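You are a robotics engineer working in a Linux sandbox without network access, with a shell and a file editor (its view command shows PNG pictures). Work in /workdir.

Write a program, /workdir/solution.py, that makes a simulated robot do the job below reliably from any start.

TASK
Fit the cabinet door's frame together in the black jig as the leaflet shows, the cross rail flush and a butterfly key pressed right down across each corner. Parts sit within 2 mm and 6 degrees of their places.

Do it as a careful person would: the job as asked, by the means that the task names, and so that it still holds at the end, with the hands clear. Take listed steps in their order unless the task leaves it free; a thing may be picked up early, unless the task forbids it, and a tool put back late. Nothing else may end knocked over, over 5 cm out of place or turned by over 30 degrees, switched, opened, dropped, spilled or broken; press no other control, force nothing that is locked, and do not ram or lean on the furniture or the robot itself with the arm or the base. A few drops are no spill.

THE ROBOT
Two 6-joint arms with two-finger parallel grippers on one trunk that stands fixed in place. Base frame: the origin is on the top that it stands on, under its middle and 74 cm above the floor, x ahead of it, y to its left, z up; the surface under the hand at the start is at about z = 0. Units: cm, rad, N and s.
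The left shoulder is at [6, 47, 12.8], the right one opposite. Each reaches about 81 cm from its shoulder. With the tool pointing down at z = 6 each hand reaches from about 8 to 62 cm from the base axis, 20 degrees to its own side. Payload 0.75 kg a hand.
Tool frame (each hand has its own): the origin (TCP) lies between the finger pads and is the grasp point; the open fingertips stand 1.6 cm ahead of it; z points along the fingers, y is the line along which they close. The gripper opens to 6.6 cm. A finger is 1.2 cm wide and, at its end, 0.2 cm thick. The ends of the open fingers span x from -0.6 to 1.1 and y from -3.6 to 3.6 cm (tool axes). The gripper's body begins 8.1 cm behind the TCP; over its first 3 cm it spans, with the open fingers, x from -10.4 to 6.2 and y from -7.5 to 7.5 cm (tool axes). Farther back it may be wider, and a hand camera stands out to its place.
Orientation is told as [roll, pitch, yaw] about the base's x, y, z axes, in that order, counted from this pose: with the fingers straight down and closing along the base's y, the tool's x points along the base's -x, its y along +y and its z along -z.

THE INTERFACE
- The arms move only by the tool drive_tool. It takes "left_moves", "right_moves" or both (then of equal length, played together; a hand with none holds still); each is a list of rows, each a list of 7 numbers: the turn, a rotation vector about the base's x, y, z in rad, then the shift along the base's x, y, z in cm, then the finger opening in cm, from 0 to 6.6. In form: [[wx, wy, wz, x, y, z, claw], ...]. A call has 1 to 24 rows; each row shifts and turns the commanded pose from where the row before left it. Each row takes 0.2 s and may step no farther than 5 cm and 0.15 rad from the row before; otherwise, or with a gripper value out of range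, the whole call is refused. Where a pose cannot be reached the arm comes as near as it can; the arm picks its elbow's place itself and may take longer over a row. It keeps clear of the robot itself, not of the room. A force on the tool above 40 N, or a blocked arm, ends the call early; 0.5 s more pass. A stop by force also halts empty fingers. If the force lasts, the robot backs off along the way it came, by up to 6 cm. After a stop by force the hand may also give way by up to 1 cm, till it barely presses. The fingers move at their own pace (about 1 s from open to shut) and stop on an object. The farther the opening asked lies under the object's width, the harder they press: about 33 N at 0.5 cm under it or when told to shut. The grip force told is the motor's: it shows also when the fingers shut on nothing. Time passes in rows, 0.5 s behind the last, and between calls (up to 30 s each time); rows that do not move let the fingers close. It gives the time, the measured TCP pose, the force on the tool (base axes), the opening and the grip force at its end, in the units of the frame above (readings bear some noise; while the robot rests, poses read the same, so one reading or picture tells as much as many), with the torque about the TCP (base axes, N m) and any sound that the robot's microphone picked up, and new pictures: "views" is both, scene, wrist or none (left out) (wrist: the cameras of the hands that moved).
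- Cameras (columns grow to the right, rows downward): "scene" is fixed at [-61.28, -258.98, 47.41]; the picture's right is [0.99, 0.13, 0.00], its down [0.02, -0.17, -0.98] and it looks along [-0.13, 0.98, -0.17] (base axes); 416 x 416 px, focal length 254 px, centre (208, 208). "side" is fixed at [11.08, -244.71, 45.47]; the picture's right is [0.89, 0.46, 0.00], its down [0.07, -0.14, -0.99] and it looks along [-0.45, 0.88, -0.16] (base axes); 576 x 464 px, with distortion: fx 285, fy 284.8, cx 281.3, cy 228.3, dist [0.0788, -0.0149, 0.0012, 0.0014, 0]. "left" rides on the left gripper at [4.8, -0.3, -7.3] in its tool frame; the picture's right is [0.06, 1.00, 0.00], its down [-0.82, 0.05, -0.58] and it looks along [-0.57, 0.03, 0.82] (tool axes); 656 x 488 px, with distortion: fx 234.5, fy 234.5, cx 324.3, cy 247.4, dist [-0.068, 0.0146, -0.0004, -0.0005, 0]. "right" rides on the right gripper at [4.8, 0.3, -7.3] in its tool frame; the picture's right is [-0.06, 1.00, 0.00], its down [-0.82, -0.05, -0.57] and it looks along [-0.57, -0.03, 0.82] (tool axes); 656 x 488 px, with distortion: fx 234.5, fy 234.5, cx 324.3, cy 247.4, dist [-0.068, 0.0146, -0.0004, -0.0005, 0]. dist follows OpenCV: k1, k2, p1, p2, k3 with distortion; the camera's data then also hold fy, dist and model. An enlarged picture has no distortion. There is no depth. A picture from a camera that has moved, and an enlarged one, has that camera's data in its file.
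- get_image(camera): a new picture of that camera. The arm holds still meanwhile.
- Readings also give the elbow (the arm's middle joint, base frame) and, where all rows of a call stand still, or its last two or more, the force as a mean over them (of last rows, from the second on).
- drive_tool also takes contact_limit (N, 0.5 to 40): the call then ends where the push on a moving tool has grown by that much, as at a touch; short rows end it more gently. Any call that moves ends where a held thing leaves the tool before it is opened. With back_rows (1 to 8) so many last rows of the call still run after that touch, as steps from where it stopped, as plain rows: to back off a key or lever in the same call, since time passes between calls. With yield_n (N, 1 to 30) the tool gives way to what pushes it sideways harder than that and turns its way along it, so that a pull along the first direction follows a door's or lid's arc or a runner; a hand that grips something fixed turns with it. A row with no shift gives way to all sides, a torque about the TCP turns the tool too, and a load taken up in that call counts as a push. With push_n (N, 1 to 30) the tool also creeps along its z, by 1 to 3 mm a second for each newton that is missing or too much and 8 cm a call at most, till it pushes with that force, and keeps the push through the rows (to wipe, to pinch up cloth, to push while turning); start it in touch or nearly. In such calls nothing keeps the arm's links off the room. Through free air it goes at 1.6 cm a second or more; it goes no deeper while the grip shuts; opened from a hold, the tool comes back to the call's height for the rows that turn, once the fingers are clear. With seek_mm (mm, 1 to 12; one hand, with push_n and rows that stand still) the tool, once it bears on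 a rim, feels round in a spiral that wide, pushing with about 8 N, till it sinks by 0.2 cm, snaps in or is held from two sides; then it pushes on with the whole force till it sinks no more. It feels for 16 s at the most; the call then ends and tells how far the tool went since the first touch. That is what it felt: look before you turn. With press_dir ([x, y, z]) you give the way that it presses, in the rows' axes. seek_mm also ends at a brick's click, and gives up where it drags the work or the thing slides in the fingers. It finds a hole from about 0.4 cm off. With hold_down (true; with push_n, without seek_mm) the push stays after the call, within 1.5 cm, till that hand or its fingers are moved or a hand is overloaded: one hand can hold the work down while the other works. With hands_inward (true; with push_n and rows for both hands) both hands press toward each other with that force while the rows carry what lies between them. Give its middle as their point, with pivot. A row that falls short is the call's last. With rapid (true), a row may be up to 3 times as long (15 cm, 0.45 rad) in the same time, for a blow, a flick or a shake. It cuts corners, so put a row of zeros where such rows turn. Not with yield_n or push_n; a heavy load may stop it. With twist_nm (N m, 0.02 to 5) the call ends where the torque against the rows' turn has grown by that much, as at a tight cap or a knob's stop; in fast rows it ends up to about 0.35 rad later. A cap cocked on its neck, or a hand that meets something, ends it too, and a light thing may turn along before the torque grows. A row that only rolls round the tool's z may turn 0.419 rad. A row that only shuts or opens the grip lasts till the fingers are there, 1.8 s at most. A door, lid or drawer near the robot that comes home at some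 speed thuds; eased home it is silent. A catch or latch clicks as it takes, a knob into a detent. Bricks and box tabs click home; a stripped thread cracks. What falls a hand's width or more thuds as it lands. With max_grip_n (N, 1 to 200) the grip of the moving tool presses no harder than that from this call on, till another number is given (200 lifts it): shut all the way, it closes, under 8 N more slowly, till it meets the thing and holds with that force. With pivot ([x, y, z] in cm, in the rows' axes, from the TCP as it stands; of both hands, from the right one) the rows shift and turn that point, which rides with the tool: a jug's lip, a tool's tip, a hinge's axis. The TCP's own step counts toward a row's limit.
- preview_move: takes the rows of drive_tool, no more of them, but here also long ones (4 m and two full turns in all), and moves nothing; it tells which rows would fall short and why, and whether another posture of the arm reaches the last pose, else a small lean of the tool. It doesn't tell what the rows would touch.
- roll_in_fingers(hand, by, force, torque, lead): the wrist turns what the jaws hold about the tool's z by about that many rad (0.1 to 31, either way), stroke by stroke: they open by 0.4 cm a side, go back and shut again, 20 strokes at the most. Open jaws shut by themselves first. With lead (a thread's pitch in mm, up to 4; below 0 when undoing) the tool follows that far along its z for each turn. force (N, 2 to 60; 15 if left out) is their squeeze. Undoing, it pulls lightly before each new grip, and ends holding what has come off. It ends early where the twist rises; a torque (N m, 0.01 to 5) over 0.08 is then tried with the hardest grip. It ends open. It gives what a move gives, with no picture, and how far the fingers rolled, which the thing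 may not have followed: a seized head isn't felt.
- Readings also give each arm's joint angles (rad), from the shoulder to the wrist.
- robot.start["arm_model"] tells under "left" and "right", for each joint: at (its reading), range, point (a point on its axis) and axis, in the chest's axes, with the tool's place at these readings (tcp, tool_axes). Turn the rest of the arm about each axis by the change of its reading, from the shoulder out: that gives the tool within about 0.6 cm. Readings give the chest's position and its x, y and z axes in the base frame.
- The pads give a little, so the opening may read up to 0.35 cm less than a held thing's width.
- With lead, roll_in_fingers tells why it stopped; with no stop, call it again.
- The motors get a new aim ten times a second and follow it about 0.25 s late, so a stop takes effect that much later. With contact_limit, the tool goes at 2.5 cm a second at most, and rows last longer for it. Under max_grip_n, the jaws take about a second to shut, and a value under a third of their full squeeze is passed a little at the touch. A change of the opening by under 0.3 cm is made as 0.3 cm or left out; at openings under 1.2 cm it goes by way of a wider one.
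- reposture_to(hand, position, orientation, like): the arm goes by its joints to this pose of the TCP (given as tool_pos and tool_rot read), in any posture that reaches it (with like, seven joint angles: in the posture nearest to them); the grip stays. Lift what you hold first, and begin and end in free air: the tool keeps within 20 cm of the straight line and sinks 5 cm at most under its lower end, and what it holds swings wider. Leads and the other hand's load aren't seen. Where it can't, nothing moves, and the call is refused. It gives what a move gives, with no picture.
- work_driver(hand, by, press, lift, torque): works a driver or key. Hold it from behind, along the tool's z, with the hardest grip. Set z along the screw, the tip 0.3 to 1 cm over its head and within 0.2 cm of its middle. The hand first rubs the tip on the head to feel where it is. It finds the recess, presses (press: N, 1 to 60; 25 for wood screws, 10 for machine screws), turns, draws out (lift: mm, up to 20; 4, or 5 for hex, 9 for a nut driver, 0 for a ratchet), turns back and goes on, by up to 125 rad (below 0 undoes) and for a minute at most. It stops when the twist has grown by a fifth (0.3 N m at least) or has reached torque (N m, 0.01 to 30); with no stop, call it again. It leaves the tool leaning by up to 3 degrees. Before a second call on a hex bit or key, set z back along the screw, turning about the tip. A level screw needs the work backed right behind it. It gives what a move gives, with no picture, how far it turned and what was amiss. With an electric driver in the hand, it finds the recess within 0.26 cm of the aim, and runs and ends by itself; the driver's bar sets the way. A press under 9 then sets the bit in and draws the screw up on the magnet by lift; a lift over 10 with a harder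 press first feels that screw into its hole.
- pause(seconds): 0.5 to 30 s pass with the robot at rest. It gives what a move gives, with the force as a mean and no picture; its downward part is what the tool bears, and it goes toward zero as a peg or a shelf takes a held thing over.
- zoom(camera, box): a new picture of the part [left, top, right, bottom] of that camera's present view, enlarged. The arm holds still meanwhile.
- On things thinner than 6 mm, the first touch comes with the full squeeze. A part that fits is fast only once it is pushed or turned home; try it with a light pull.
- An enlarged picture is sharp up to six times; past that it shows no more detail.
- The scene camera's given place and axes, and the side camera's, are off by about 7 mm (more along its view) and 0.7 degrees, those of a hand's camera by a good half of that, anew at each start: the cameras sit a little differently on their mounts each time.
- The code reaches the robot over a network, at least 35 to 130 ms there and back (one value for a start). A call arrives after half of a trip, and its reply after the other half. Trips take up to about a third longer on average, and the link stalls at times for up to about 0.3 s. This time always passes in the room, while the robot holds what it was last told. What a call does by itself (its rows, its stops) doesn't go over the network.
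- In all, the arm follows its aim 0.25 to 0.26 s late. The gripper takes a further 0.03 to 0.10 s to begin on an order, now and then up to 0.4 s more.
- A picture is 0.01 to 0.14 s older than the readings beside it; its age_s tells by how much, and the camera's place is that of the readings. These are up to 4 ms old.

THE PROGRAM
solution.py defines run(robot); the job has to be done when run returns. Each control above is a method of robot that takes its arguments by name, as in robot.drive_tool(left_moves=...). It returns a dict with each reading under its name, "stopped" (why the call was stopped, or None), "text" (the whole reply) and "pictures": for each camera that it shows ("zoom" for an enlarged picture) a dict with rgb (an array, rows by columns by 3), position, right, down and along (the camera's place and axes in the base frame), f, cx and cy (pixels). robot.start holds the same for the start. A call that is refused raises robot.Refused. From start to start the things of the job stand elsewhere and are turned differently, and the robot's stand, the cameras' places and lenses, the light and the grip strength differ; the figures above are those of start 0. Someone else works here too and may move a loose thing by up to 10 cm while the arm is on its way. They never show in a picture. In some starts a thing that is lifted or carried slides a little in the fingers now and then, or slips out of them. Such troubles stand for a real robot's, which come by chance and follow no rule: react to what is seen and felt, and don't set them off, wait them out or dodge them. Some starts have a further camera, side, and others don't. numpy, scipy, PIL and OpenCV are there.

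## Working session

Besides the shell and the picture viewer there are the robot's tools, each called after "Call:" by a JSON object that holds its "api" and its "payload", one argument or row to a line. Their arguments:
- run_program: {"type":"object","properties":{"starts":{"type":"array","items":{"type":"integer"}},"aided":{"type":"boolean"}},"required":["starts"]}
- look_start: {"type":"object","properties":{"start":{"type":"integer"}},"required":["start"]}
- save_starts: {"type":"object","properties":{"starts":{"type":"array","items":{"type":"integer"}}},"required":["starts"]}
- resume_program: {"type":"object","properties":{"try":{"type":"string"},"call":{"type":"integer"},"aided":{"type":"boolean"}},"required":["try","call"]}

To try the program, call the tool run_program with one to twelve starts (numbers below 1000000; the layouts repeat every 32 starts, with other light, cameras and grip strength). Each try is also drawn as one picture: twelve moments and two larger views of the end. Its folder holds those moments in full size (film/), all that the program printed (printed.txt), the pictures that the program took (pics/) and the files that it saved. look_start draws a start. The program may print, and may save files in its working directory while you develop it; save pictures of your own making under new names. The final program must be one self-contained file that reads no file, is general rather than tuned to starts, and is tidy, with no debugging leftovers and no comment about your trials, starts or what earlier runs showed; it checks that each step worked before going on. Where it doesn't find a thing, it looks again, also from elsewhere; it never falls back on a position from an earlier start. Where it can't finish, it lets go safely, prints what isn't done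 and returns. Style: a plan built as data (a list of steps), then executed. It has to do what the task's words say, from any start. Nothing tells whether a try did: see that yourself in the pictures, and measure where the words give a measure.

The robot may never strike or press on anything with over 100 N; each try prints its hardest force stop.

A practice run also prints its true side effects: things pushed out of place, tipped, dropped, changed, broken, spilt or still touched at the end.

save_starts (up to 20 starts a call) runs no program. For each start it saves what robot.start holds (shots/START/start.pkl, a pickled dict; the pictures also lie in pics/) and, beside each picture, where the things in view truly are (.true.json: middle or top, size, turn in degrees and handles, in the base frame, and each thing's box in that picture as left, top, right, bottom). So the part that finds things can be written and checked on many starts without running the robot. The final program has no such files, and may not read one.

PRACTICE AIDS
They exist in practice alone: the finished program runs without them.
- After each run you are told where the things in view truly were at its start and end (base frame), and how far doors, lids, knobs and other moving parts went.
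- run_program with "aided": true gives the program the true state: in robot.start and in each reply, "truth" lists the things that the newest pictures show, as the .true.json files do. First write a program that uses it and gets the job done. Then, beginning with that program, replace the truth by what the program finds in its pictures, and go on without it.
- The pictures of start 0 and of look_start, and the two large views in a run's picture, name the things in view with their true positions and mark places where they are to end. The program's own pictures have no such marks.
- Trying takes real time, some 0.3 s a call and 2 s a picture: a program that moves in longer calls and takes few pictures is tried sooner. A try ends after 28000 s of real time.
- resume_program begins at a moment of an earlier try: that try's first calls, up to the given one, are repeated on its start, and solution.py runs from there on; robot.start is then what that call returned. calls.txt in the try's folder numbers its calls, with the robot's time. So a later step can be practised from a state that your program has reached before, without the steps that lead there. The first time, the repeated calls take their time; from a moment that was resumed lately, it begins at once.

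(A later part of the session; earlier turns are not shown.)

```bash
cd /workdir && cat src/a_geometry.py
```

```text
"""Fit a cabinet door's frame together in its jig.

The jig's frame serves as the world: its origin is the middle of the jig's floor, x runs along the
door's short sides and y along its long rails. Lengths are in cm, angles in rad.

Both arms are first calibrated on the jig through their hand cameras. The parts are found in a top
view made of those cameras' pictures, and measured by fitting their edges.
"""
import contextlib
import itertools
from dataclasses import dataclass

import cv2
import numpy as np
from numpy.linalg import inv, norm
from scipy.optimize import least_squares
from scipy.spatial import ConvexHull
from scipy.spatial.transform import Rotation

UP = np.array([0.0, 0.0, 1.0])


class Trouble(Exception):
    """A step went wrong."""


class NoWay(Trouble):
    """An arm has not moved, for want of a way."""


# ---------------------------------------------------------------------------------------- poses

def pose(position=(0, 0, 0), turn=(0, 0, 0)):
    """4 x 4 pose from a position and a rotation vector, or a stack of poses from stacks."""
    position, turn = np.broadcast_arrays(np.array(position, float), np.array(turn, float))
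    result = np.zeros(position.shape[:-1] + (4, 4))
    turns = Rotation.from_rotvec(turn.reshape(-1, 3).copy()).as_matrix()
    result[..., :3, :3] = turns.reshape(position.shape + (3,))
    result[..., :3, 3] = position
    result[..., 3, 3] = 1
    return result


def level(x, y, z, yaw):
    return pose((x, y, z), UP * yaw)


def raised(frame, height):
    return pose(np.multiply.outer(height, UP)) @ frame


def rotvec(matrix):
    turns = Rotation.from_matrix(matrix[..., :3, :3].reshape(-1, 3, 3)).as_rotvec()
    return turns.reshape(matrix.shape[:-2] + (3,))


def twist(vector):
    return pose(vector[..., :3], vector[..., 3:])


def untwist(frame):
    return np.concatenate([frame[..., :3, 3], rotvec(frame)], -1)


def step_between(start, end):
    """Shift and turn from start to end, both along the axes in which the poses are given."""
    turn = rotvec(end[..., :3, :3] @ start[..., :3, :3].swapaxes(-1, -2))
    return np.concatenate([end[..., :3, 3] - start[..., :3, 3], turn], -1)


def apply(frame, points):
    return np.asarray(points) @ frame[..., :3, :3].swapaxes(-1, -2) + frame[..., None, :3, 3]


def unit(vectors):
    return vectors / np.maximum(norm(vectors, axis=-1, keepdims=True), 1e-9)


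def dot(a, b):
    return (a * b).sum(-1)


def wrap(angle):
    return (angle + np.pi) % (2 * np.pi) - np.pi


def yaw_of(frame):
    return np.arctan2(-frame[..., 0, 1], frame[..., 1, 1])


def tilt_of(frame):
    return np.arccos(np.clip(frame[..., 2, 2], -1, 1))


DOWN = pose(turn=(0, np.pi, 0))


# --------------------------------------------------------------------------------------- shapes

def block(corners):
    """A convex body as its bounding planes."""
    return np.unique(ConvexHull(corners).equations.round(6), axis=0)


def box(*values):
    """All combinations of the values given for each axis."""
    return list(itertools.product(*values))


def lattice(*ranges):
    """Points that fill a box."""
    return box(*(np.linspace(low, high, int((high - low) / 3) + 2) for low, high in ranges))


def circle(radius):
    angles = np.arange(16) * np.pi / 8
    return radius * np.c_[np.cos(angles), np.sin(angles)]


def upright(outline, bottom, top):
    return block([(*corner, z) for corner in outline for z in (bottom, top)])


def rectangle(xs, ys):
    return np.array([(xs[0], ys[0]), (xs[1], ys[0]), (xs[1], ys[1]), (xs[0], ys[1])])


def mirrored(outline):
    """Complete the half of an outline that has x > 0."""
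    outline = np.array(outline, float)
    return np.vstack([outline, outline[::-1] * (-1, 1)])


def ring(outline, z):
    """The corners of an outline, anticlockwise at height z, and the normals of its sides."""
    corners = np.c_[outline, np.full(len(outline), z)]
    if np.cross(corners, np.roll(corners, -1, 0))[:, 2].sum() < 0:
        corners = corners[::-1]
    ends = np.roll(corners, -1, 0)
    return corners, ends, np.cross(unit(ends - corners), UP)


class Shape:
    """Upright prisms (foot outline, top outline, height), kept as points along their edges, each
    with the normals of its two faces, and as convex blocks that hide and obstruct things."""

    def __init__(self, prisms, bevel, spacing, pale, blocks=None):
        edges = []
        for foot, top, height in prisms:
            edges += [(a, b, n, UP) for a, b, n in zip(*ring(top, height))]
            corners, ends, normals = ring(foot, 0) if len(foot) else ((), (), np.zeros((0, 3)))
            for a, b, n, before in zip(corners, ends, normals, np.roll(normals, 1, 0)):
                edges.append((a, b, n, -UP))
                if np.cross(before, n)[2] > 0.6:
                    edges.append((a, a + height * UP, n, before))
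        samples = []
        for a, b, first, second in edges:
            count = int(norm(b - a) / spacing)
            for share in np.arange(1, count) / count:
                samples.append((a + share * (b - a), unit(b - a), first, second))
        self.points, self.along, self.first, self.second = np.array(samples).swapaxes(0, 1)
        self.on_top = self.second[:, 2] > 0.5
        self.tops = [np.array(top, float) for _, top, _ in prisms]
        self.height = max(height for _, _, height in prisms)
        self.bevel, self.pale = bevel, pale
        self.blocks = blocks or [upright(top, 0, height) for _, top, height in prisms]

    def edges_from(self, eye):
        """Where the rounded edges appear from eye, the way across them, which of them stand out,
        and which have the top, being better lit, paler than what lies beyond."""
        sight = unit(eye - self.points)
        first, second = dot(self.first, sight), dot(self.second, sight)
        across = unit(np.cross(self.along, sight))
        middle = self.first + self.second
        outward = across * np.sign(dot(across, middle))[:, None]
        bulge = np.where(((first > 0) & (second > 0))[:, None], unit(middle), outward)
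        core = self.points - self.bevel * middle / (1 + dot(self.first, self.second))[:, None]
        off_top = np.where(dot(across, self.first) < 0, -1, 1)[:, None]
        return (core + self.bevel * bulge, across * off_top, np.maximum(first, second) > 0.25,
                self.on_top & (self.pale | (first > 0.1)))


THICKNESS, WIDTH, POCKET_FLOOR = 1.8, 4.0, 0.6
KEY_INSET = 2.2  # of a key's middle from the door's edges
DOOR_X, DOOR_Y = 19.0, 26.0
TABLE_Z = -1.5


def mitred_shape(length, socket):
    """A rail or side along x with its outer edge at -y and half a key pocket in each mitre."""
    half = WIDTH / 2
    tip, heel = (length / 2, -half), (length / 2 - WIDTH, half)
    along, inward = unit(np.array([-1.0, 1.0])), unit(np.array([-1.0, -1.0]))
    pocket = [tip + (KEY_INSET * np.sqrt(2) + a) * along + b * inward
              for a, b in ((-0.49, 0), (-0.905, 1.535), (0.905, 1.535), (0.49, 0))]
    dovetail = [(0.855, half), (1.355, half - 2.01)] if socket else []
    top = mirrored([tip, *pocket, heel, *dovetail])
    return Shape([(mirrored([tip, heel]), top, THICKNESS)], 0.05, 0.2, True)


def cross_shape():
    top = mirrored([(5.45, -1.29), (5.45, -0.78), (7.45, -1.29),
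                    (7.45, 1.29), (5.45, 0.78), (5.45, 1.29)])
    return Shape([((), top, THICKNESS)], 0.04, 0.12, False)


def key_shape():
    outline = [(1.5, -0.84), (1.5, 0.84), (0, 0.425), (-1.5, 0.84), (-1.5, -0.84), (0, -0.425)]
    return Shape([(outline, outline, 2.0)], 0.03, 0.12, False)


def jig_shape():
    """Four corner stops and four square stops on a board."""
    corner = np.array([(9.55, 13.05), (5.31, 13.05), (5.31, 14.83),
                       (11.33, 14.83), (11.33, 8.81), (9.55, 8.81)])
    square = rectangle((3.08, 5.48), (6.58, 8.98))
    solids = [box((5.31, 11.33), (13.05, 14.83), (0, 1.0)),
              box((9.55, 11.33), (8.81, 14.83), (0, 1.0)),
              box((3.08, 5.48), (6.58, 8.98), (0, 0.8))]
    prisms, blocks = [], [block(box((-11.35, 11.35), (-14.85, 14.85), (TABLE_Z, 0)))]
    for signs in itertools.product((1, -1), repeat=2):
        prisms += [(corner * signs, corner * signs, 1.0), (square * signs, square * signs, 0.8)]
        blocks += [block(np.multiply(solid, (*signs, 1))) for solid in solids]
    return Shape(prisms, 0.12, 0.3, True, blocks)


JIG = jig_shape()
OVER_JIG = upright(rectangle((-11.35, 11.35), (-14.85, 14.85)), TABLE_Z, 5)
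TABLE = upright(rectangle((-200, 200), (-200, 200)), -20, TABLE_Z)
SANDER = [upright(rectangle((-9.5, 14), (55, 79)), TABLE_Z, 8),  # the machine next to the jig
          upright(circle(3.5) + (2, 66), TABLE_Z, 19)]
FURNITURE = [TABLE, *SANDER, *JIG.blocks]


def placed_blocks(blocks, frame):
    return [planes @ inv(frame) for planes in blocks]


def flattened(blocks, factor):
    """The same blocks, for gaps in which the room above them counts so many times over."""
    return [planes * np.where(planes[:, 2:3] > 0.9, factor, 1) for planes in blocks]


def gaps_to(blocks, points):
    """For each block, a lower bound on each point's distance from it; below 0 inside."""
    gaps = [(points @ planes[:, :3].T + planes[:, 3]).max(-1) for planes in blocks]
    return np.reshape(gaps, (len(blocks), *points.shape[:-1]))


def gap_to(blocks, points):
    return gaps_to(blocks, points).min(0, initial=np.inf)


def hidden_by(blocks, points, eye):
    """Which points have a block between them and the eye."""
    hidden = np.zeros(len(points), bool)
    for planes in blocks:
        here = points @ planes[:, :3].T + planes[:, 3]
        there = planes[:, :3] @ eye + planes[:, 3]
        crossing = here / np.where(here == there, 1e-9, here - there)
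        enters = np.where(here > 0, np.where(there > 0, 2, crossing), 0).max(1)
        leaves = np.where((here <= 0) & (there > 0), crossing, 1).min(1)
        hidden |= (enters < leaves) & (leaves * norm(eye - points, axis=1) > 0.15)
    return hidden


def finger_corners(opening, side, margin=0.0):
    """One finger, in the tool's frame."""
    inner = opening / 2 - margin
    tip = box((-0.2 - margin, 0.9 + margin), (inner, opening / 2 + 0.2 + margin), [1.6 + margin])
    root = box((-1.4 - margin, 3.65 + margin), (inner, opening / 2 + 2.0 + margin), [-7.3])
    return np.array(tip + root) * (1, side, 1)


TIP = np.array([0.35, 0, 1.6])
PALM = [*lattice((-2.5, 4), (-7.5, 7.5), (-11, -7.5)), *lattice((-10.4, 6.2), (-2.2, 2.2), (-13, -7.2)),
        *lattice((-4, 4), (-4, 4), (-24, -16))]


def hand_points(opening):
    """Points all over the hand, in the tool's frame."""
    fingers = np.array([finger_corners(opening, side) for side in (1, -1)])
    tips, roots = fingers[:, :4].reshape(-1, 3), fingers[:, 4:].reshape(-1, 3)
    shares = (0, 0.07, 0.15, 0.25, 0.4, 0.6, 0.8)
    return np.vstack([PALM] + [tips + share * (roots - tips) for share in shares])
```

```bash
cd /workdir && cat src/b_vision.py src/b_finding.py
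```

```text
# --------------------------------------------------------------------------------------- vision

def camera_pose(picture):
    axes = np.column_stack([picture["right"], picture["down"], picture["along"]])
    return pose(picture["position"], rotvec(axes))


class View:
    """A picture from a hand's camera, placed in the world by that arm's calibration."""

    def __init__(self, arm, picture):
        self.arm, self.width = arm, arm.width
        self.joints = arm.joints_for(camera_pose(picture) @ inv(arm.mount), arm.joints)
        self.image = cv2.GaussianBlur(picture["rgb"].astype(np.float32), (0, 0), 0.7)
        self.focal = picture["f"]
        self.centre = np.array([picture["cx"], picture["cy"]]) - 0.5
        self.distortion = picture.get("dist", np.zeros(5))
        self.refresh()

    def refresh(self):
        self.tool, self.camera = self.arm.tool(self.joints), self.arm.camera(self.joints)
        self.eye = self.camera[:3, 3]

    def project(self, points):
        local = (points - self.eye) @ self.camera[:3, :3]
        ray = local[..., :2] / np.maximum(local[..., 2:], 0.1)
        r2, xy = dot(ray, ray)[..., None], ray[..., :1] * ray[..., 1:]
        k1, k2, p1, p2, k3 = self.distortion
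        bent = (ray * (1 + r2 * (k1 + r2 * (k2 + r2 * k3)))
                + 2 * xy * (p1, p2) + (r2 + 2 * ray ** 2) * (p2, p1))
        return self.focal * bent + self.centre

    def colours(self, points):
        """The colours at a table (rows x columns x 3) of points."""
        pixels = self.project(points).astype(np.float32)
        return cv2.remap(self.image, pixels, None, cv2.INTER_LINEAR, borderMode=cv2.BORDER_REPLICATE)

    def shows(self, points, screens=(), margin=0.25):
        """Which points are in the picture, clear of the fingers and of the blocks in screens."""
        pixels = self.project(points)
        shown = ((pixels > 4) & (pixels < np.subtract(self.image.shape[1::-1], 5))).all(1)
        fingers = [block(apply(self.tool, finger_corners(self.width, side, margin)))
                   for side in (1, -1)]
        shown[shown] = ~hidden_by([*fingers, *screens], points[shown], self.eye)
        return shown

    def match(self, shape, frame, screens, margin, radius):
        """Look across each visible edge point of a shape for the step in colour that it makes.

        Gives the points and the ways across (in the shape's frame), how far off the steps are,
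        how strong they are, and the size of a pixel there."""
        points, across, facing, paler = shape.edges_from(apply(inv(frame), self.eye)[0])
        chosen = facing & (shape.on_top | (radius < 0.35))
        chosen[chosen] = self.shows(apply(frame, points[chosen]), screens, margin)
        points, across, along = points[chosen], across[chosen], shape.along[chosen]
        if not len(points):
            return points, across, *np.zeros((3, 0))
        pixel = (apply(frame, points) - self.eye) @ self.camera[:3, 2] / self.focal
        reach = np.maximum(radius, 1.5 * pixel)[:, None]
        shares = np.linspace(-1, 1, 25)
        offsets, half = reach * shares, np.maximum(pixel[:, None], reach / 12)

        def profile(distances):
            line = points[:, None] + across[:, None] * distances[..., None]
            return sum(self.colours(apply(frame, line + (side * along)[:, None]))
                       for side in (-0.06, 0, 0.06)) / 3

        inner, outer = profile(offsets - half), profile(offsets + half)
        step = (inner - outer) / (20 + (inner + outer).mean((1, 2), keepdims=True) / 2)
        light = step.mean(2, keepdims=True)
        strength = norm(light + 2.5 * (step - light), axis=2)
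        strength[paler[chosen]] *= light[paler[chosen], :, 0] > 0
        before, here, after = strength[:, :-2], strength[:, 1:-1], strength[:, 2:]
        peaks = here * (here >= before) * (here > after)
        merit = np.minimum(peaks, 0.2 + 0.2 * peaks) * np.exp(-shares[1:-1] ** 2)
        best = np.arange(len(points)), merit.argmax(1)
        between = (before - after)[best] / np.minimum(2 * (before - 2 * here + after)[best], -1e-6)
        found = offsets[:, 1:-1][best] + np.clip(between, -0.5, 0.5) * reach[:, 0] / 12
        return points, across, found, peaks[best], pixel


@dataclass
class Fit:
    frame: np.ndarray        # the shape's pose
    information: np.ndarray  # inverse covariance of a twist in the shape's frame
    score: float             # the share of its visible edge points that the pictures bear out
    count: int               # how many edge points are visible


def fit(shape, start, views, spread, radii, screens=(), margin=0.25):
    """Move a shape from start, where it lies to within spread (a twist), onto the pictured edges,
    looking for them within each of the radii in turn, but not within margin of the fingers."""
    prior, frame = np.diag(1 / np.square(spread)), start
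    for radius in radii:
        points, across, found, strength, pixel = (
            np.concatenate(column) for column in
            zip(*(view.match(shape, frame, screens, margin, radius) for view in views)))
        jacobian = np.c_[across, np.cross(points, across)]
        noise = np.hypot(0.5 * pixel, max(0.02, 0.2 * radius))
        so_far, change = untwist(inv(start) @ frame), np.zeros(6)
        for loose in (4, 3, 2, 1.5, 1.5):
            misfit = (found - jacobian @ change) / noise
            weights = (strength > 0.03) / (1 + (misfit / loose) ** 2) ** 2 / (4 * noise ** 2)
            information = jacobian.T @ (weights[:, None] * jacobian)
            change = np.linalg.solve(information + prior,
                                     jacobian.T @ (weights * found) - prior @ so_far)
        frame = frame @ twist(change)
    agrees = (strength > 0.05) & (abs(found - jacobian @ change) < 1.3 * noise)
    return Fit(frame, information, agrees.sum() / max(len(agrees), 1), len(agrees))


class Grid:
    """Square cells on a level plane; a map over them has y down its rows and x along them."""

    def __init__(self, low, high, z, cell):
        xs, ys = (np.arange(a, b, cell) for a, b in zip(low[:2], high[:2]))
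        self.points = np.dstack([*np.meshgrid(xs, ys), np.full((len(ys), len(xs)), z)])
        self.cell = cell

    def paint(self, view, screens=()):
        """What a view shows of the plane, and where it shows it."""
        shown = view.shows(self.points.reshape(-1, 3), screens).reshape(self.points.shape[:2])
        return view.colours(self.points), shown

    def stencil(self, outlines, yaw, radius, scale=1.0):
        """The outlines turned by yaw, filled in on a square of cells."""
        size = int(radius / self.cell)
        stencil = np.zeros((2 * size + 1, 2 * size + 1), np.uint8)
        turn = level(0, 0, 0, yaw)[:2, :2] * scale / self.cell
        corners = [np.round((outline @ turn.T + size) * 16).astype(np.int32) for outline in outlines]
        return cv2.fillPoly(stencil, corners, 1, shift=4).astype(np.float32)


def spot_jig(view, around):
    """Where the jig's pattern of pale stops on a dark board best fits a view, and how well."""
    grid = Grid(around - 45, around + 45, around[2], 0.4)
    colours, shown = grid.paint(view)
    light = np.log(colours.mean(2) + 10)
    light = np.where(shown, np.clip(light - np.median(light[shown]), -0.4, 0.4), 0)
    light = cv2.GaussianBlur(light.astype(np.float32), (0, 0), 1.2)
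    best = (-np.inf, None)
    for yaw, scale in itertools.product(np.arange(-15, 15) * np.pi / 30, (0.9, 1.0, 1.1)):
        stops = grid.stencil(JIG.tops, yaw, 21, scale)
        board = grid.stencil([rectangle((-11.3, 11.3), (-14.8, 14.8))], yaw, 21, scale) * (1 - stops)
        near = cv2.dilate(stops, np.ones((9, 9))) * board
        kernel = 2 * stops / stops.sum() - board / board.sum() - near / near.sum()
        scores = cv2.filter2D(light, -1, kernel, borderType=cv2.BORDER_CONSTANT)
        if scores.max() > best[0]:
            spot = grid.points[np.unravel_index(scores.argmax(), scores.shape)]
            spot = view.eye + (spot - view.eye) / scale
            best = (scores.max(), level(*(spot - JIG.height * UP), yaw))
    return best




# ------------------------------------------------------------------------------- finding things

@dataclass(eq=False)
class Kind:
    name: str
    shape: Shape
    count: int
    approach: tuple            # the stations on its way in, as (y, z) from its place
    turns: tuple = (0,)        # the turns about the vertical that leave it the same
    grips: tuple = ((0, WIDTH),)  # the hand's yaw against it and its width then; one for fitting
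    grip_spots: tuple = (0,)   # where along it the fingers may hold it
    skews: tuple = (0,)        # by how much the closing fingers may turn it
    grip_height: float = 0.45  # of the fingertips over its underside
    slack: tuple = (0.4, 0.1, 0.4, 0.012, 0.08, 0.012)  # how it may shift and turn in the fingers
    tight_way: float = np.pi / 2  # the direction in which its fit is the closest
    home: tuple = (0.18, 0.3)  # how far over its place it may be let go, at first and at last
    proud: float = 0           # how far it may stand out of its place for a press to take it home
    falls: tuple = tuple(box([0], (0, 0.1, -0.1, 0.22, -0.22), [0]))  # its turns after a fall


RAIL = Kind("long rail", mitred_shape(DOOR_Y, True), 2, ((0, 1.35),),
            grip_spots=(-1.3, 1.3, -3, 3, -5, 5))
# A side comes in from outside, just over the stops, so that its mitres push the rails into line.
SIDE = Kind("short side", mitred_shape(DOOR_X, False), 2, ((-0.35, 2.15), (-0.35, 1.5), (0, 1.35)),
            grip_spots=(0, -1.5, 1.5, -3, 3))
CROSS = Kind("cross rail", cross_shape(), 1, ((0, 2.15),), turns=(0, np.pi), grips=((0, 2.58),),
             grip_spots=(0, -1.5, 1.5, -3, 3), tight_way=0, home=(0.18, 0.7), proud=1.1)
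KEY = Kind("butterfly key", key_shape(), 4, ((0, 1.55),), turns=(0, np.pi), grips=((np.pi / 2, 3.0), (0, 1.35)),
           skews=(0, 0.38, -0.38), grip_height=1.1, slack=(0.1, 0.4, 0.4, 0.15, 0.012, 0.03),
           tight_way=0, home=(0.7, 0.8), proud=0.65,
           falls=tuple(box((0, 0.5, -0.5), (0, 0.4, -0.4), (0, 0.4, -0.4))))
KINDS = (RAIL, SIDE, CROSS, KEY)


@dataclass(eq=False)
class Part:
    kind: Kind
    frame: np.ndarray

    @property
    def blocks(self):
        return placed_blocks(self.kind.shape.blocks, self.frame)

    @property
    def points(self):
        return apply(self.frame, self.kind.shape.points)


def distinct(parts):
    """The parts without those that overlap an earlier one."""
    kept = []
    for part in parts:
        taken = [planes for other in kept for planes in other.blocks]
        if (gap_to(taken, part.points) < 0.2).mean() < 0.4:
            kept.append(part)
    return kept


class TopView:
    """The table from above, merged from the views that look the most steeply down on each spot."""

    def __init__(self, views, low, high):
        self.grid, self.views = Grid(low, high, TABLE_Z + THICKNESS, 0.2), views
        total, weights = 0, 1e-9
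        for view in views:
            colours, shown = self.grid.paint(view)
            weight = (shown * unit(view.eye - self.grid.points)[..., 2] ** 12)[..., None]
            total, weights = total + colours * weight, weights + weight
        shown = weights[..., 0] > 1e-4
        bare = shown & (gap_to([OVER_JIG], self.grid.points) > 1)
        colours = total / weights
        colours[~shown] = usual = np.median(colours[bare], axis=0)
        table = cv2.medianBlur(np.where(bare[..., None], colours, usual).astype(np.uint8), 101)
        red, green, blue = np.log((colours + 10) / (table + 10.0)).astype(np.float32).transpose(2, 0, 1)
        self.light = (red + green + blue) / 3
        self.red = 2 * red - green - blue
        self.white = np.log(colours.min(2) + 10).astype(np.float32)

    def spots(self, likeness, outlines, yaws, least):
        """Scores and poses, best first, at which outlines enclose a patch of high likeness."""
        radius = norm(np.vstack(outlines), axis=1).max() + 1.5
        best, turns = np.zeros((2, *likeness.shape))
        for yaw in yaws:
            inside = self.grid.stencil(outlines, yaw, radius)
            around = cv2.dilate(inside, np.ones((9, 9))) - inside
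            scores = cv2.filter2D(likeness, -1, inside / inside.sum() - around / around.sum(),
                                  borderType=cv2.BORDER_CONSTANT)
            turns, best = np.where(scores > best, yaw, turns), np.maximum(scores, best)
        while best.max() > least:
            cell = np.unravel_index(best.argmax(), best.shape)
            yield best[cell], level(*self.grid.points[cell][:2], TABLE_Z, turns[cell])
            best[norm(self.grid.points - self.grid.points[cell], axis=2) < 2.5] = 0

    def spots_of(self, kind, least, scale=1.0, doubtful=False):
        """Where the wood and the outline of a kind show. doubtful cells count neither way."""
        if kind.shape.pale:
            likeness = np.where(doubtful, np.float32(0.4), np.clip(self.light / 0.3, 0, 1))
        else:
            likeness = np.clip(self.red / 0.3, 0, 1) * (self.light < 0.05) * (self.red < 0.6)
        yaws = np.arange(0, 2 * np.pi / len(kind.turns), 0.08 if kind.shape.pale else 0.12)
        return self.spots(likeness, [scale * top for top in kind.shape.tops], yaws, least)

    def flat_parts(self, barred):
        """The parts that lie flat on the table outside the barred blocks, the surest first."""
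        candidates = []
        for kind in KINDS:
            spots = (spot for spot in self.spots_of(kind, 0.4) if gap_to(barred, spot[1][:3, 3] + UP) > 0)
            for score, frame in itertools.islice(spots, 8):
                points = Part(kind, frame).points[::5]
                view = max(self.views, key=lambda view: (
                    view.shows(points) * unit(view.eye - points)[:, 2] ** 2).sum())
                seen = fit(kind.shape, frame, [view], (1, 1, 0.1, 0.01, 0.01, 0.1), (0.8, 0.5, 0.3, 0.2))
                if seen.score > 0.65 and score * seen.score > 0.44:
                    candidates.append((score * seen.score, Part(kind, seen.frame)))
        return [part for _, part in sorted(candidates, key=lambda candidate: -candidate[0])]

    def fallen_parts(self, kind, views, known):
        """The parts of a kind that lie in any way, on the table or on the known things, as views
        from different sides show them; the surest first."""
        eye, shape, candidates = self.views[0].eye, kind.shape, []
        screens = [*JIG.blocks, *(planes for part in known for planes in part.blocks)]
        solid = [TABLE, *JIG.blocks, *placed_blocks(screens, pose(UP * (POCKET_FLOOR - THICKNESS)))]
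        doubtful = hidden_by(screens, self.grid.points.reshape(-1, 3), eye).reshape(self.light.shape)
        for _, spot in itertools.islice(self.spots_of(kind, 0.2, 1.06, doubtful), 8):
            sight = spot[:3, 3] + THICKNESS * UP - eye
            for top, fall in itertools.product((0.3, 1.5, 2.7, 3.8), kind.falls):
                start = (level(*(eye + sight * (top - eye[2]) / sight[2]), yaw_of(spot))
                         @ pose(turn=fall) @ pose(-shape.height * UP))
                seen = fit(shape, start, views, (1, 1, 1, 0.2, 0.2, 0.2), (1, 0.7, 0.5), screens)
                if seen.score > 0.6:
                    seen = fit(shape, seen.frame, views, (1, 1, 1, 0.2, 0.2, 0.2), (0.3, 0.2, 0.2), screens)
                    part = Part(kind, seen.frame)
                    if (seen.score > 0.7 and seen.count > 0.5 * len(shape.points)
                            and gap_to(solid, part.points).min() > -0.3):
                        candidates.append((seen.score, part))
        return [part for _, part in sorted(candidates, key=lambda candidate: -candidate[0])]

    def tall_things(self):
        """Blocks around the leaflet, found by its white foot behind the jig, and the red sleeve."""
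        edge = np.clip((self.white - np.roll(self.white, 6, axis=1)) / 0.15, -1, 1)
        feet = self.spots(edge, [rectangle((0, 1.2), (-21, 21))], np.arange(-0.3, 0.3, 0.02), 0.5)
        feet = (frame for _, frame in feet if 12.6 < frame[0, 3] < 25)
        wedge = block([(x, y, z) for x, z in ((-1, 0), (12.5, 27), (20, 0)) for y in (-22.5, 22.5)])
        sleeves = self.spots(np.clip(self.red / 0.4 - 1, 0, 1), [circle(2.1)], [0], 0.4)
        return ([wedge @ inv(frame) for frame in itertools.islice(feet, 1)]
                + [upright(circle(3.2), 0, 8) @ inv(frame) for _, frame in sleeves])
```

```bash
cd /workdir && cat src/c_arm.py
```

```text
# ------------------------------------------------------------------------------------------ arm

OPEN = 6.6
REACH = 45  # at which the shoulder's sag and friction are given; they grow with it
SAG = np.array([0, -0.018, -0.013, 0, 0, 0])  # a joint's lag under the arm's weight
SAG_GAIN = np.array([0.6, 0.9, 0.4, 0.4, 0.3, 0.4])
FRICTION = np.array([0.004, 0.011, 0.009, 0.002, 0.002, 0.002])  # a joint's lag behind its aim
STIFFNESS = 25000  # of the big joints, in N cm per rad
MOST_TRIM = np.array([0.3, 0.3, 0, 0, 0, 0.03])  # by which the wrist is aimed past its goal
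# Spread of the calibration: base shift and turn, joint offsets, camera shift and turn.
CALIBRATION_SPREAD = np.array([5, 5, 2, 0.003, 0.003, 0.3, 0.001, 0.02, 0.02, 0.07, 0.07, 0.07,
                               0.4, 0.4, 0.6, 0.01, 0.01, 0.01])
AMPLE_PLAY, LEAST_PLAY = 0.07, 0.02  # to a joint's limit: where the arm works, and on its way


def wrist_of(tool):
    return tool[..., :3, 3] - 20 * tool[..., :3, 2]


class Arm:
    """One arm: its kinematics, its calibration against the jig, and its moves."""

    def __init__(self, robot, side):
        self.robot, self.side = robot, side
        start, used = robot.start, [0, 1, 3, 4, 5, 6]
        model, chest = start["arm_model"][side], np.array(start["chest position"])
        self.zero, self.limits = np.array(model["at"])[used], np.array(model["range"])[used]
        self.axes = unit(np.array(model["axis"])[used])
        self.sense = np.sign(self.axes[0, 2])
        self.pivots = np.array(model["point"])[used] + chest
        self.tool_at_zero = pose(model["tcp"] + chest, rotvec(np.transpose(model["tool_axes"])))
        self.joints, self.opening = self.zero, OPEN
        self.read(start)
        self.aim, self.sag = self.joints, SAG.copy()
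        self.trim, self.pushed, self.idle_force = np.zeros(6), 0.0, 0.0
        self.mount = inv(self.chain(self.joints)[0]) @ camera_pose(start["pictures"][side])
        self.base, self.calibration, self.sightings = np.eye(4), np.zeros(18), []
        self.mishaps = []  # poses of the tool at which something went wrong

    # Kinematics

    def chain(self, joints):
        """The tool's pose in the base frame as the robot reads it, and its Jacobian."""
        turns = pose(turn=self.axes * (joints - self.zero)[..., None])
        turns[..., :3, 3] = self.pivots - dot(turns[..., :3, :3], self.pivots[:, None])
        links = np.stack(list(itertools.accumulate(np.moveaxis(turns, -3, 0), np.matmul)), -3)
        axes = dot(links[..., :3, :3], self.axes[:, None])
        pivots = dot(links[..., :3, :3], self.pivots[:, None]) + links[..., :3, 3]
        tool = links[..., -1, :, :] @ self.tool_at_zero
        jacobian = np.concatenate([np.cross(axes, tool[..., None, :3, 3] - pivots), axes], -1)
        return tool, jacobian.swapaxes(-1, -2)

    def joints_for(self, target, joints):
        """Invert the chain, starting from the joints given."""
        for _ in range(25):
            tool, jacobian = self.chain(joints)
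            flipped = jacobian.swapaxes(-1, -2)
            change = np.linalg.solve(flipped @ jacobian + 1e-6 * np.eye(6),
                                     flipped @ step_between(tool, target)[..., None])[..., 0]
            joints = joints + change / np.maximum(1, abs(change).max(-1, keepdims=True) / 0.3)
            if abs(change).max() < 1e-6:
                break
        return joints

    def tool(self, joints=None, calibration=None):
        """The tool's true pose in the world."""
        joints = self.joints if joints is None else joints
        calibration = self.calibration if calibration is None else calibration
        return self.base @ twist(calibration[:6]) @ self.chain(joints + calibration[6:12])[0]

    def camera(self, joints, calibration=None):
        calibration = self.calibration if calibration is None else calibration
        return self.tool(joints, calibration) @ self.mount @ twist(calibration[12:])

    @property
    def origin(self):
        """The base frame in the world."""
        return self.base @ twist(self.calibration[:6])

    @property
    def shoulder(self):
        return apply(self.origin, self.pivots[1])[0]

    def solve(self, goals):
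        """Joints for true poses of the tool, and the play that they leave to their limits."""
        targets = inv(self.origin) @ goals
        wrist = wrist_of(targets) - self.pivots[1]
        bearing = np.arctan2(wrist[..., 1], wrist[..., 0])
        seed = np.zeros(bearing.shape + (6,)) + (0, 0.3, 1.5, 0, 1.3, 0)
        seed[..., 0], seed[..., 5] = self.sense * bearing, self.sense * wrap(bearing - yaw_of(targets))
        joints = self.joints_for(targets, seed)
        reached = norm(step_between(self.chain(joints)[0], targets), axis=-1) < 0.01
        joints = joints - self.calibration[6:12]
        play = np.minimum(joints - self.limits[:, 0], self.limits[:, 1] - joints).min(-1)
        play = np.min([play, (joints[..., 2] - 0.4) / 3, (joints[..., 4] - 0.1) / 2], axis=0)
        return joints, np.where(reached, play, -1)

    def learn(self, view, seen):
        """Recalibrate, given where the jig appears in a view. Like postures count the most."""
        covariance = inv(seen.information + np.diag([0.1] * 3 + [30] * 3))
        self.sightings.append((view.joints, inv(seen.frame) @ view.camera, covariance))
        joints, cameras, covariances = map(np.array, zip(*self.sightings))
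        doubt = 0.01 + 0.05 * np.minimum(norm(joints - view.joints, axis=1), 1)
        floor = np.diag([1, 1, 1] + [0.003] * 3) * doubt[:, None, None] ** 2
        weights = inv(np.linalg.cholesky(covariances + floor))

        def misfit(calibration):
            errors = untwist(self.camera(joints, calibration) @ inv(cameras))
            return np.r_[dot(weights, errors[:, None]).ravel(), calibration / CALIBRATION_SPREAD]

        self.calibration = least_squares(misfit, self.calibration, x_scale=CALIBRATION_SPREAD,
                                         loss="soft_l1", f_scale=3).x
        view.refresh()

    # Readings and pictures

    def read(self, reply):
        turn = Rotation.from_euler("xyz", reply[self.side + "_tool_rot"]).as_rotvec()
        self.joints = self.joints_for(pose(reply[self.side + "_tool_pos"], turn) @ DOWN,
                                      np.array(reply[self.side + "_joint angles"])[[0, 1, 3, 4, 5, 6]])
        self.width = reply[self.side + "_grip_width"]
        self.force = reply[self.side + "_contact_force"][2]

    @property
    def give(self):
        """By how much the tool yields to each newton from below."""
        return np.square(self.chain(self.joints)[1][2]).sum() / STIFFNESS

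    @property
    def push(self):
        """How hard the tool bears down. Friction can feign that in the force as read and in the
        way that the tool has failed to make, so both have to tell of it."""
        return min(self.force - self.idle_force + 1, self.pushed / self.give)

    def look(self):
        view = View(self, self.robot.get_image(camera=self.side)["pictures"][self.side])
        self.joints = view.joints
        return view

    def zoom(self, view, points):
        """An enlarged picture of the part of a view that holds the points."""
        size = np.array(view.image.shape[1::-1])
        pixels = np.clip(view.project(points), 0, size)
        half = np.maximum(np.ptp(pixels, axis=0) / 2 + 10, size / 10)
        middle = np.clip((pixels.min(0) + pixels.max(0)) / 2, half, size - half)
        corners = np.clip([middle - half, middle + half], 0, size).astype(int)
        reply = self.robot.zoom(camera=self.side, box=corners.ravel().tolist())
        return View(self, reply["pictures"]["zoom"])

    # Moves

    def drive(self, aims, **options):
        """Lead the joints' aims through a list."""
        tools = self.chain(np.vstack([self.aim, aims]))[0]
        rows = []
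        for step in step_between(tools[:-1], tools[1:]):
            count = int(max(norm(step[:3]) / 4.5, norm(step[3:]) / 0.14)) + 1
            rows += [[*map(float, np.roll(step, 3) / count), float(self.opening)]] * count
        for first in range(0, len(rows), 24):
            moves = {self.side + "_moves": rows[first:first + 24]}
            reply = self.robot.drive_tool(**moves, **options)
            self.read(reply)
            if reply["stopped"] or "out of reach" in reply["text"]:
                self.aim = self.joints
                self.mishaps.append(self.tool(aims[-1]))
                raise Trouble(f"the {self.side} arm was stopped ({reply['stopped']})")
        self.aim = aims[-1]

    def take_command(self):
        """Give the arm a pose outright, so that the aim which rows count from is known."""
        goal = raised(self.chain(self.joints)[0], 1)
        angles = Rotation.from_matrix((goal @ DOWN)[:3, :3]).as_euler("xyz")
        self.read(self.robot.reposture_to(hand=self.side, position=goal[:3, 3].tolist(),
                                          orientation=angles.tolist(),
                                          like=np.insert(self.joints, 2, 0).tolist()))
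        self.aim = self.joints_for(goal, self.joints)

    def burden(self, joints):
        """By what factor the sag and the friction of each joint have grown."""
        burden = np.ones(joints.shape)
        burden[..., 1] = abs(self.chain(joints)[1][..., 2, 1]) / REACH
        return burden

    def follow(self, path, trend=0):
        """Go through free air along a list of joint values, leading each joint by its sag and its
        friction, ready to go on by trend. Where the joints end up tells more about the sag."""
        trail = np.vstack([self.joints, path])
        lead = np.tanh((np.diff(trail, axis=0) + trend) / 0.002)
        burden = self.burden(path)
        aims = path + burden * (self.sag + FRICTION * lead)
        self.drive([*aims, aims[-1]])
        self.trim, self.pushed, self.idle_force = np.zeros(6), 0.0, np.clip(self.force, 0, 5)
        way = np.round(lead[-1]) * ((self.joints - trail[-2]) * lead[-1] > 0.001)
        lag = (self.aim - self.joints) / burden[-1] - self.sag
        lag -= np.where(way, way * FRICTION, np.clip(lag, -FRICTION, FRICTION))
        self.sag = np.clip(self.sag + SAG_GAIN * lag, SAG - 0.025, SAG + 0.025)

    def relax(self):
        """Take the strain out of the arm, so that it doesn't spring when it is set free."""
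        self.drive([self.joints + self.burden(self.joints) * self.sag] * 2)

    def creep(self, miss, sink, wiggle=None):
        """A small step: down by sink, and sideways to make up for a miss. That is left to the
        wrist, which hardly sticks. A wiggle goes from there to either side and back. The way
        down that the tool fails to make adds up in pushed: it bears on something."""
        jacobian, height = self.chain(self.joints + self.calibration[6:12])[1], self.tool()[2, 3]

        def by_wrist(step):
            wanted = (*step[:2] @ self.origin[:2, :2], step[5])
            return np.r_[0, 0, 0, np.linalg.solve(jacobian[[0, 1, 5], 3:], wanted)]

        self.trim = np.clip(self.trim + 0.5 * miss, -MOST_TRIM, MOST_TRIM)
        aim = np.r_[self.aim[:3], (self.joints + self.sag)[3:]] + by_wrist(miss + self.trim)
        aim += np.linalg.solve(jacobian, (0, 0, -sink - jacobian[2] @ (aim - self.aim), 0, 0, 0))
        if wiggle is None:
            self.drive([aim, aim])
        else:
            swings = (0.5, 1, 1, 0.5, 0, -0.5, -1, -1, -0.5, 0, 0)
            self.drive(aim + np.outer(swings, by_wrist(wiggle)))
        self.pushed = max(0, self.pushed + sink + self.tool()[2, 3] - height)

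    def miss(self, goal, held):
        """The step that takes a frame which rides on the tool to a goal."""
        return step_between(self.tool() @ held, goal)

    def close_in(self, goal, held):
        """Come down most of the way to a goal below, which sets the sticky joints going."""
        for share in (0.7, 0.5):
            above = -self.miss(goal, held)[2]
            if above > 0.6:
                heights = share * above - np.array([0, 1.5])
                (here, below), play = self.solve(raised(goal, heights) @ inv(held))
                if play.min() < 0:
                    raise NoWay(f"the {self.side} arm is at the end of its reach")
                self.follow(here[None], below - here)

    def lower(self, goal, held, within, lever):
        """Creep down to a goal, or to a touch just above it, and on until it is met sideways, also
        at a lever's distance."""
        for _ in range(16):
            miss = self.miss(goal, held)
            down = -miss[2] < (0.12 if self.push < 6 else 0.5)
            if down and np.hypot(norm(miss[:2]), lever * miss[5]) < within:
                break
            if self.push > 16:
                raise Trouble(f"something is under the {self.side} hand")
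            self.creep(miss, 0 if down else min(-0.7 * miss[2], 0.4))

    def line(self, start, goal, pull=0.0):
        """Poses from start to goal that swing the wrist about the shoulder, drawn in by pull."""
        turned = np.diff(self.solve(np.array([start, goal]))[0], axis=0)[0] * self.sense
        wrists = wrist_of(np.array([start, goal])) - self.shoulder
        radii, bearings = np.hypot(*wrists.T[:2]), np.arctan2(wrists[:, 1], wrists[:, 0])
        swing, spin = turned[0], turned[0] - turned[5]
        swing += wrap(bearings[1] - bearings[0] - swing)
        spin += wrap(yaw_of(goal) - yaw_of(start) - spin)
        lean = rotvec(level(0, 0, 0, -spin) @ goal @ inv(start))
        length = norm([swing * radii.mean(), np.ptp(radii) + 2 * abs(pull), np.ptp(wrists[:, 2])])
        count = int(max(length / 2.5, (abs(spin) + norm(lean)) / 0.1)) + 2
        share = np.arange(1, count + 1) / count
        share -= np.sin(2 * np.pi * share) / (4 * np.pi)
        radius = np.interp(share, (0, 1), radii) - pull * np.sin(np.pi * share)
        bearing = bearings[0] + swing * share
        frames = pose(turn=np.outer(share * spin, UP)) @ pose(turn=np.outer(share, lean)) @ start
        wrists = self.shoulder + radius[:, None] * np.c_[np.cos(bearing), np.sin(bearing), 0 * share]
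        frames[:, :3, 3] += wrists - wrist_of(frames)
        frames[:, 2, 3] = np.interp(share, (0, 1), (start[2, 3], goal[2, 3]))
        return frames

    def route(self, start, goal, points, obstacles, lowest):
        """Joints along a way that keeps points of the tool's frame off the obstacles, and between
        its ends above the height lowest, or None."""
        ends = np.array([start, goal])
        margins = np.minimum(0.8, gaps_to(obstacles, apply(ends, points)).min((1, 2)) - 0.1)
        bottoms = apply(ends, points)[..., 2].min(1)
        for height, pull in itertools.product((lowest, 4, 10, 22), (0, 6, -6, 12, -12, 20)):
            stations = [start, *raised(ends, np.maximum(height - bottoms, 0)), goal]
            legs = [self.line(a, b, p) for a, b, p in zip(stations, stations[1:], (0, pull, 0))
                    if p or not np.allclose(a, b)]
            frames = np.vstack(legs or [[goal]])
            if all(gaps_to(obstacles, apply(frames, points)).min((1, 2)) > margins):
                path, play = self.solve(frames)
                if play[len(play) // 4:].min() > 0 and play.min() > -0.5 and play[-1] > LEAST_PLAY:
                    return path
        return None

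    def lift(self, height):
        """Go straight up, as far as the arm reaches."""
        path, play = self.solve(raised(self.tool(), np.linspace(0, height, int(height / 1.2) + 2)))
        self.follow(path[1:][play[1:] > -0.02] if play[1] > -0.02 else self.joints[None])

    def grip(self, opening):
        self.opening = opening
        try:
            self.drive([self.aim] * 2)
        except Trouble:
            self.take_command()

    def viewpoints(self, target, distance, turn, slant):
        """Poses within reach, turned from straight down, that show target. The first are those
        that lean outwards by slant."""
        away = target - self.shoulder
        lean, way = np.array(box(np.arange(0, 1.1, 0.1), (0, 1, -1, 2, -2, np.pi))).T
        heading = np.arctan2(away[1], away[0]) + way
        leans = pose(target, lean[:, None] * np.c_[np.sin(heading), -np.cos(heading), 0 * lean])
        goals = leans @ pose(turn=turn) @ DOWN @ pose((-2, 0, -distance))
        goals = goals[np.argsort(abs(lean - slant) + 0.15 * abs(way))]
        return goals[self.solve(goals)[1] > AMPLE_PLAY]
```

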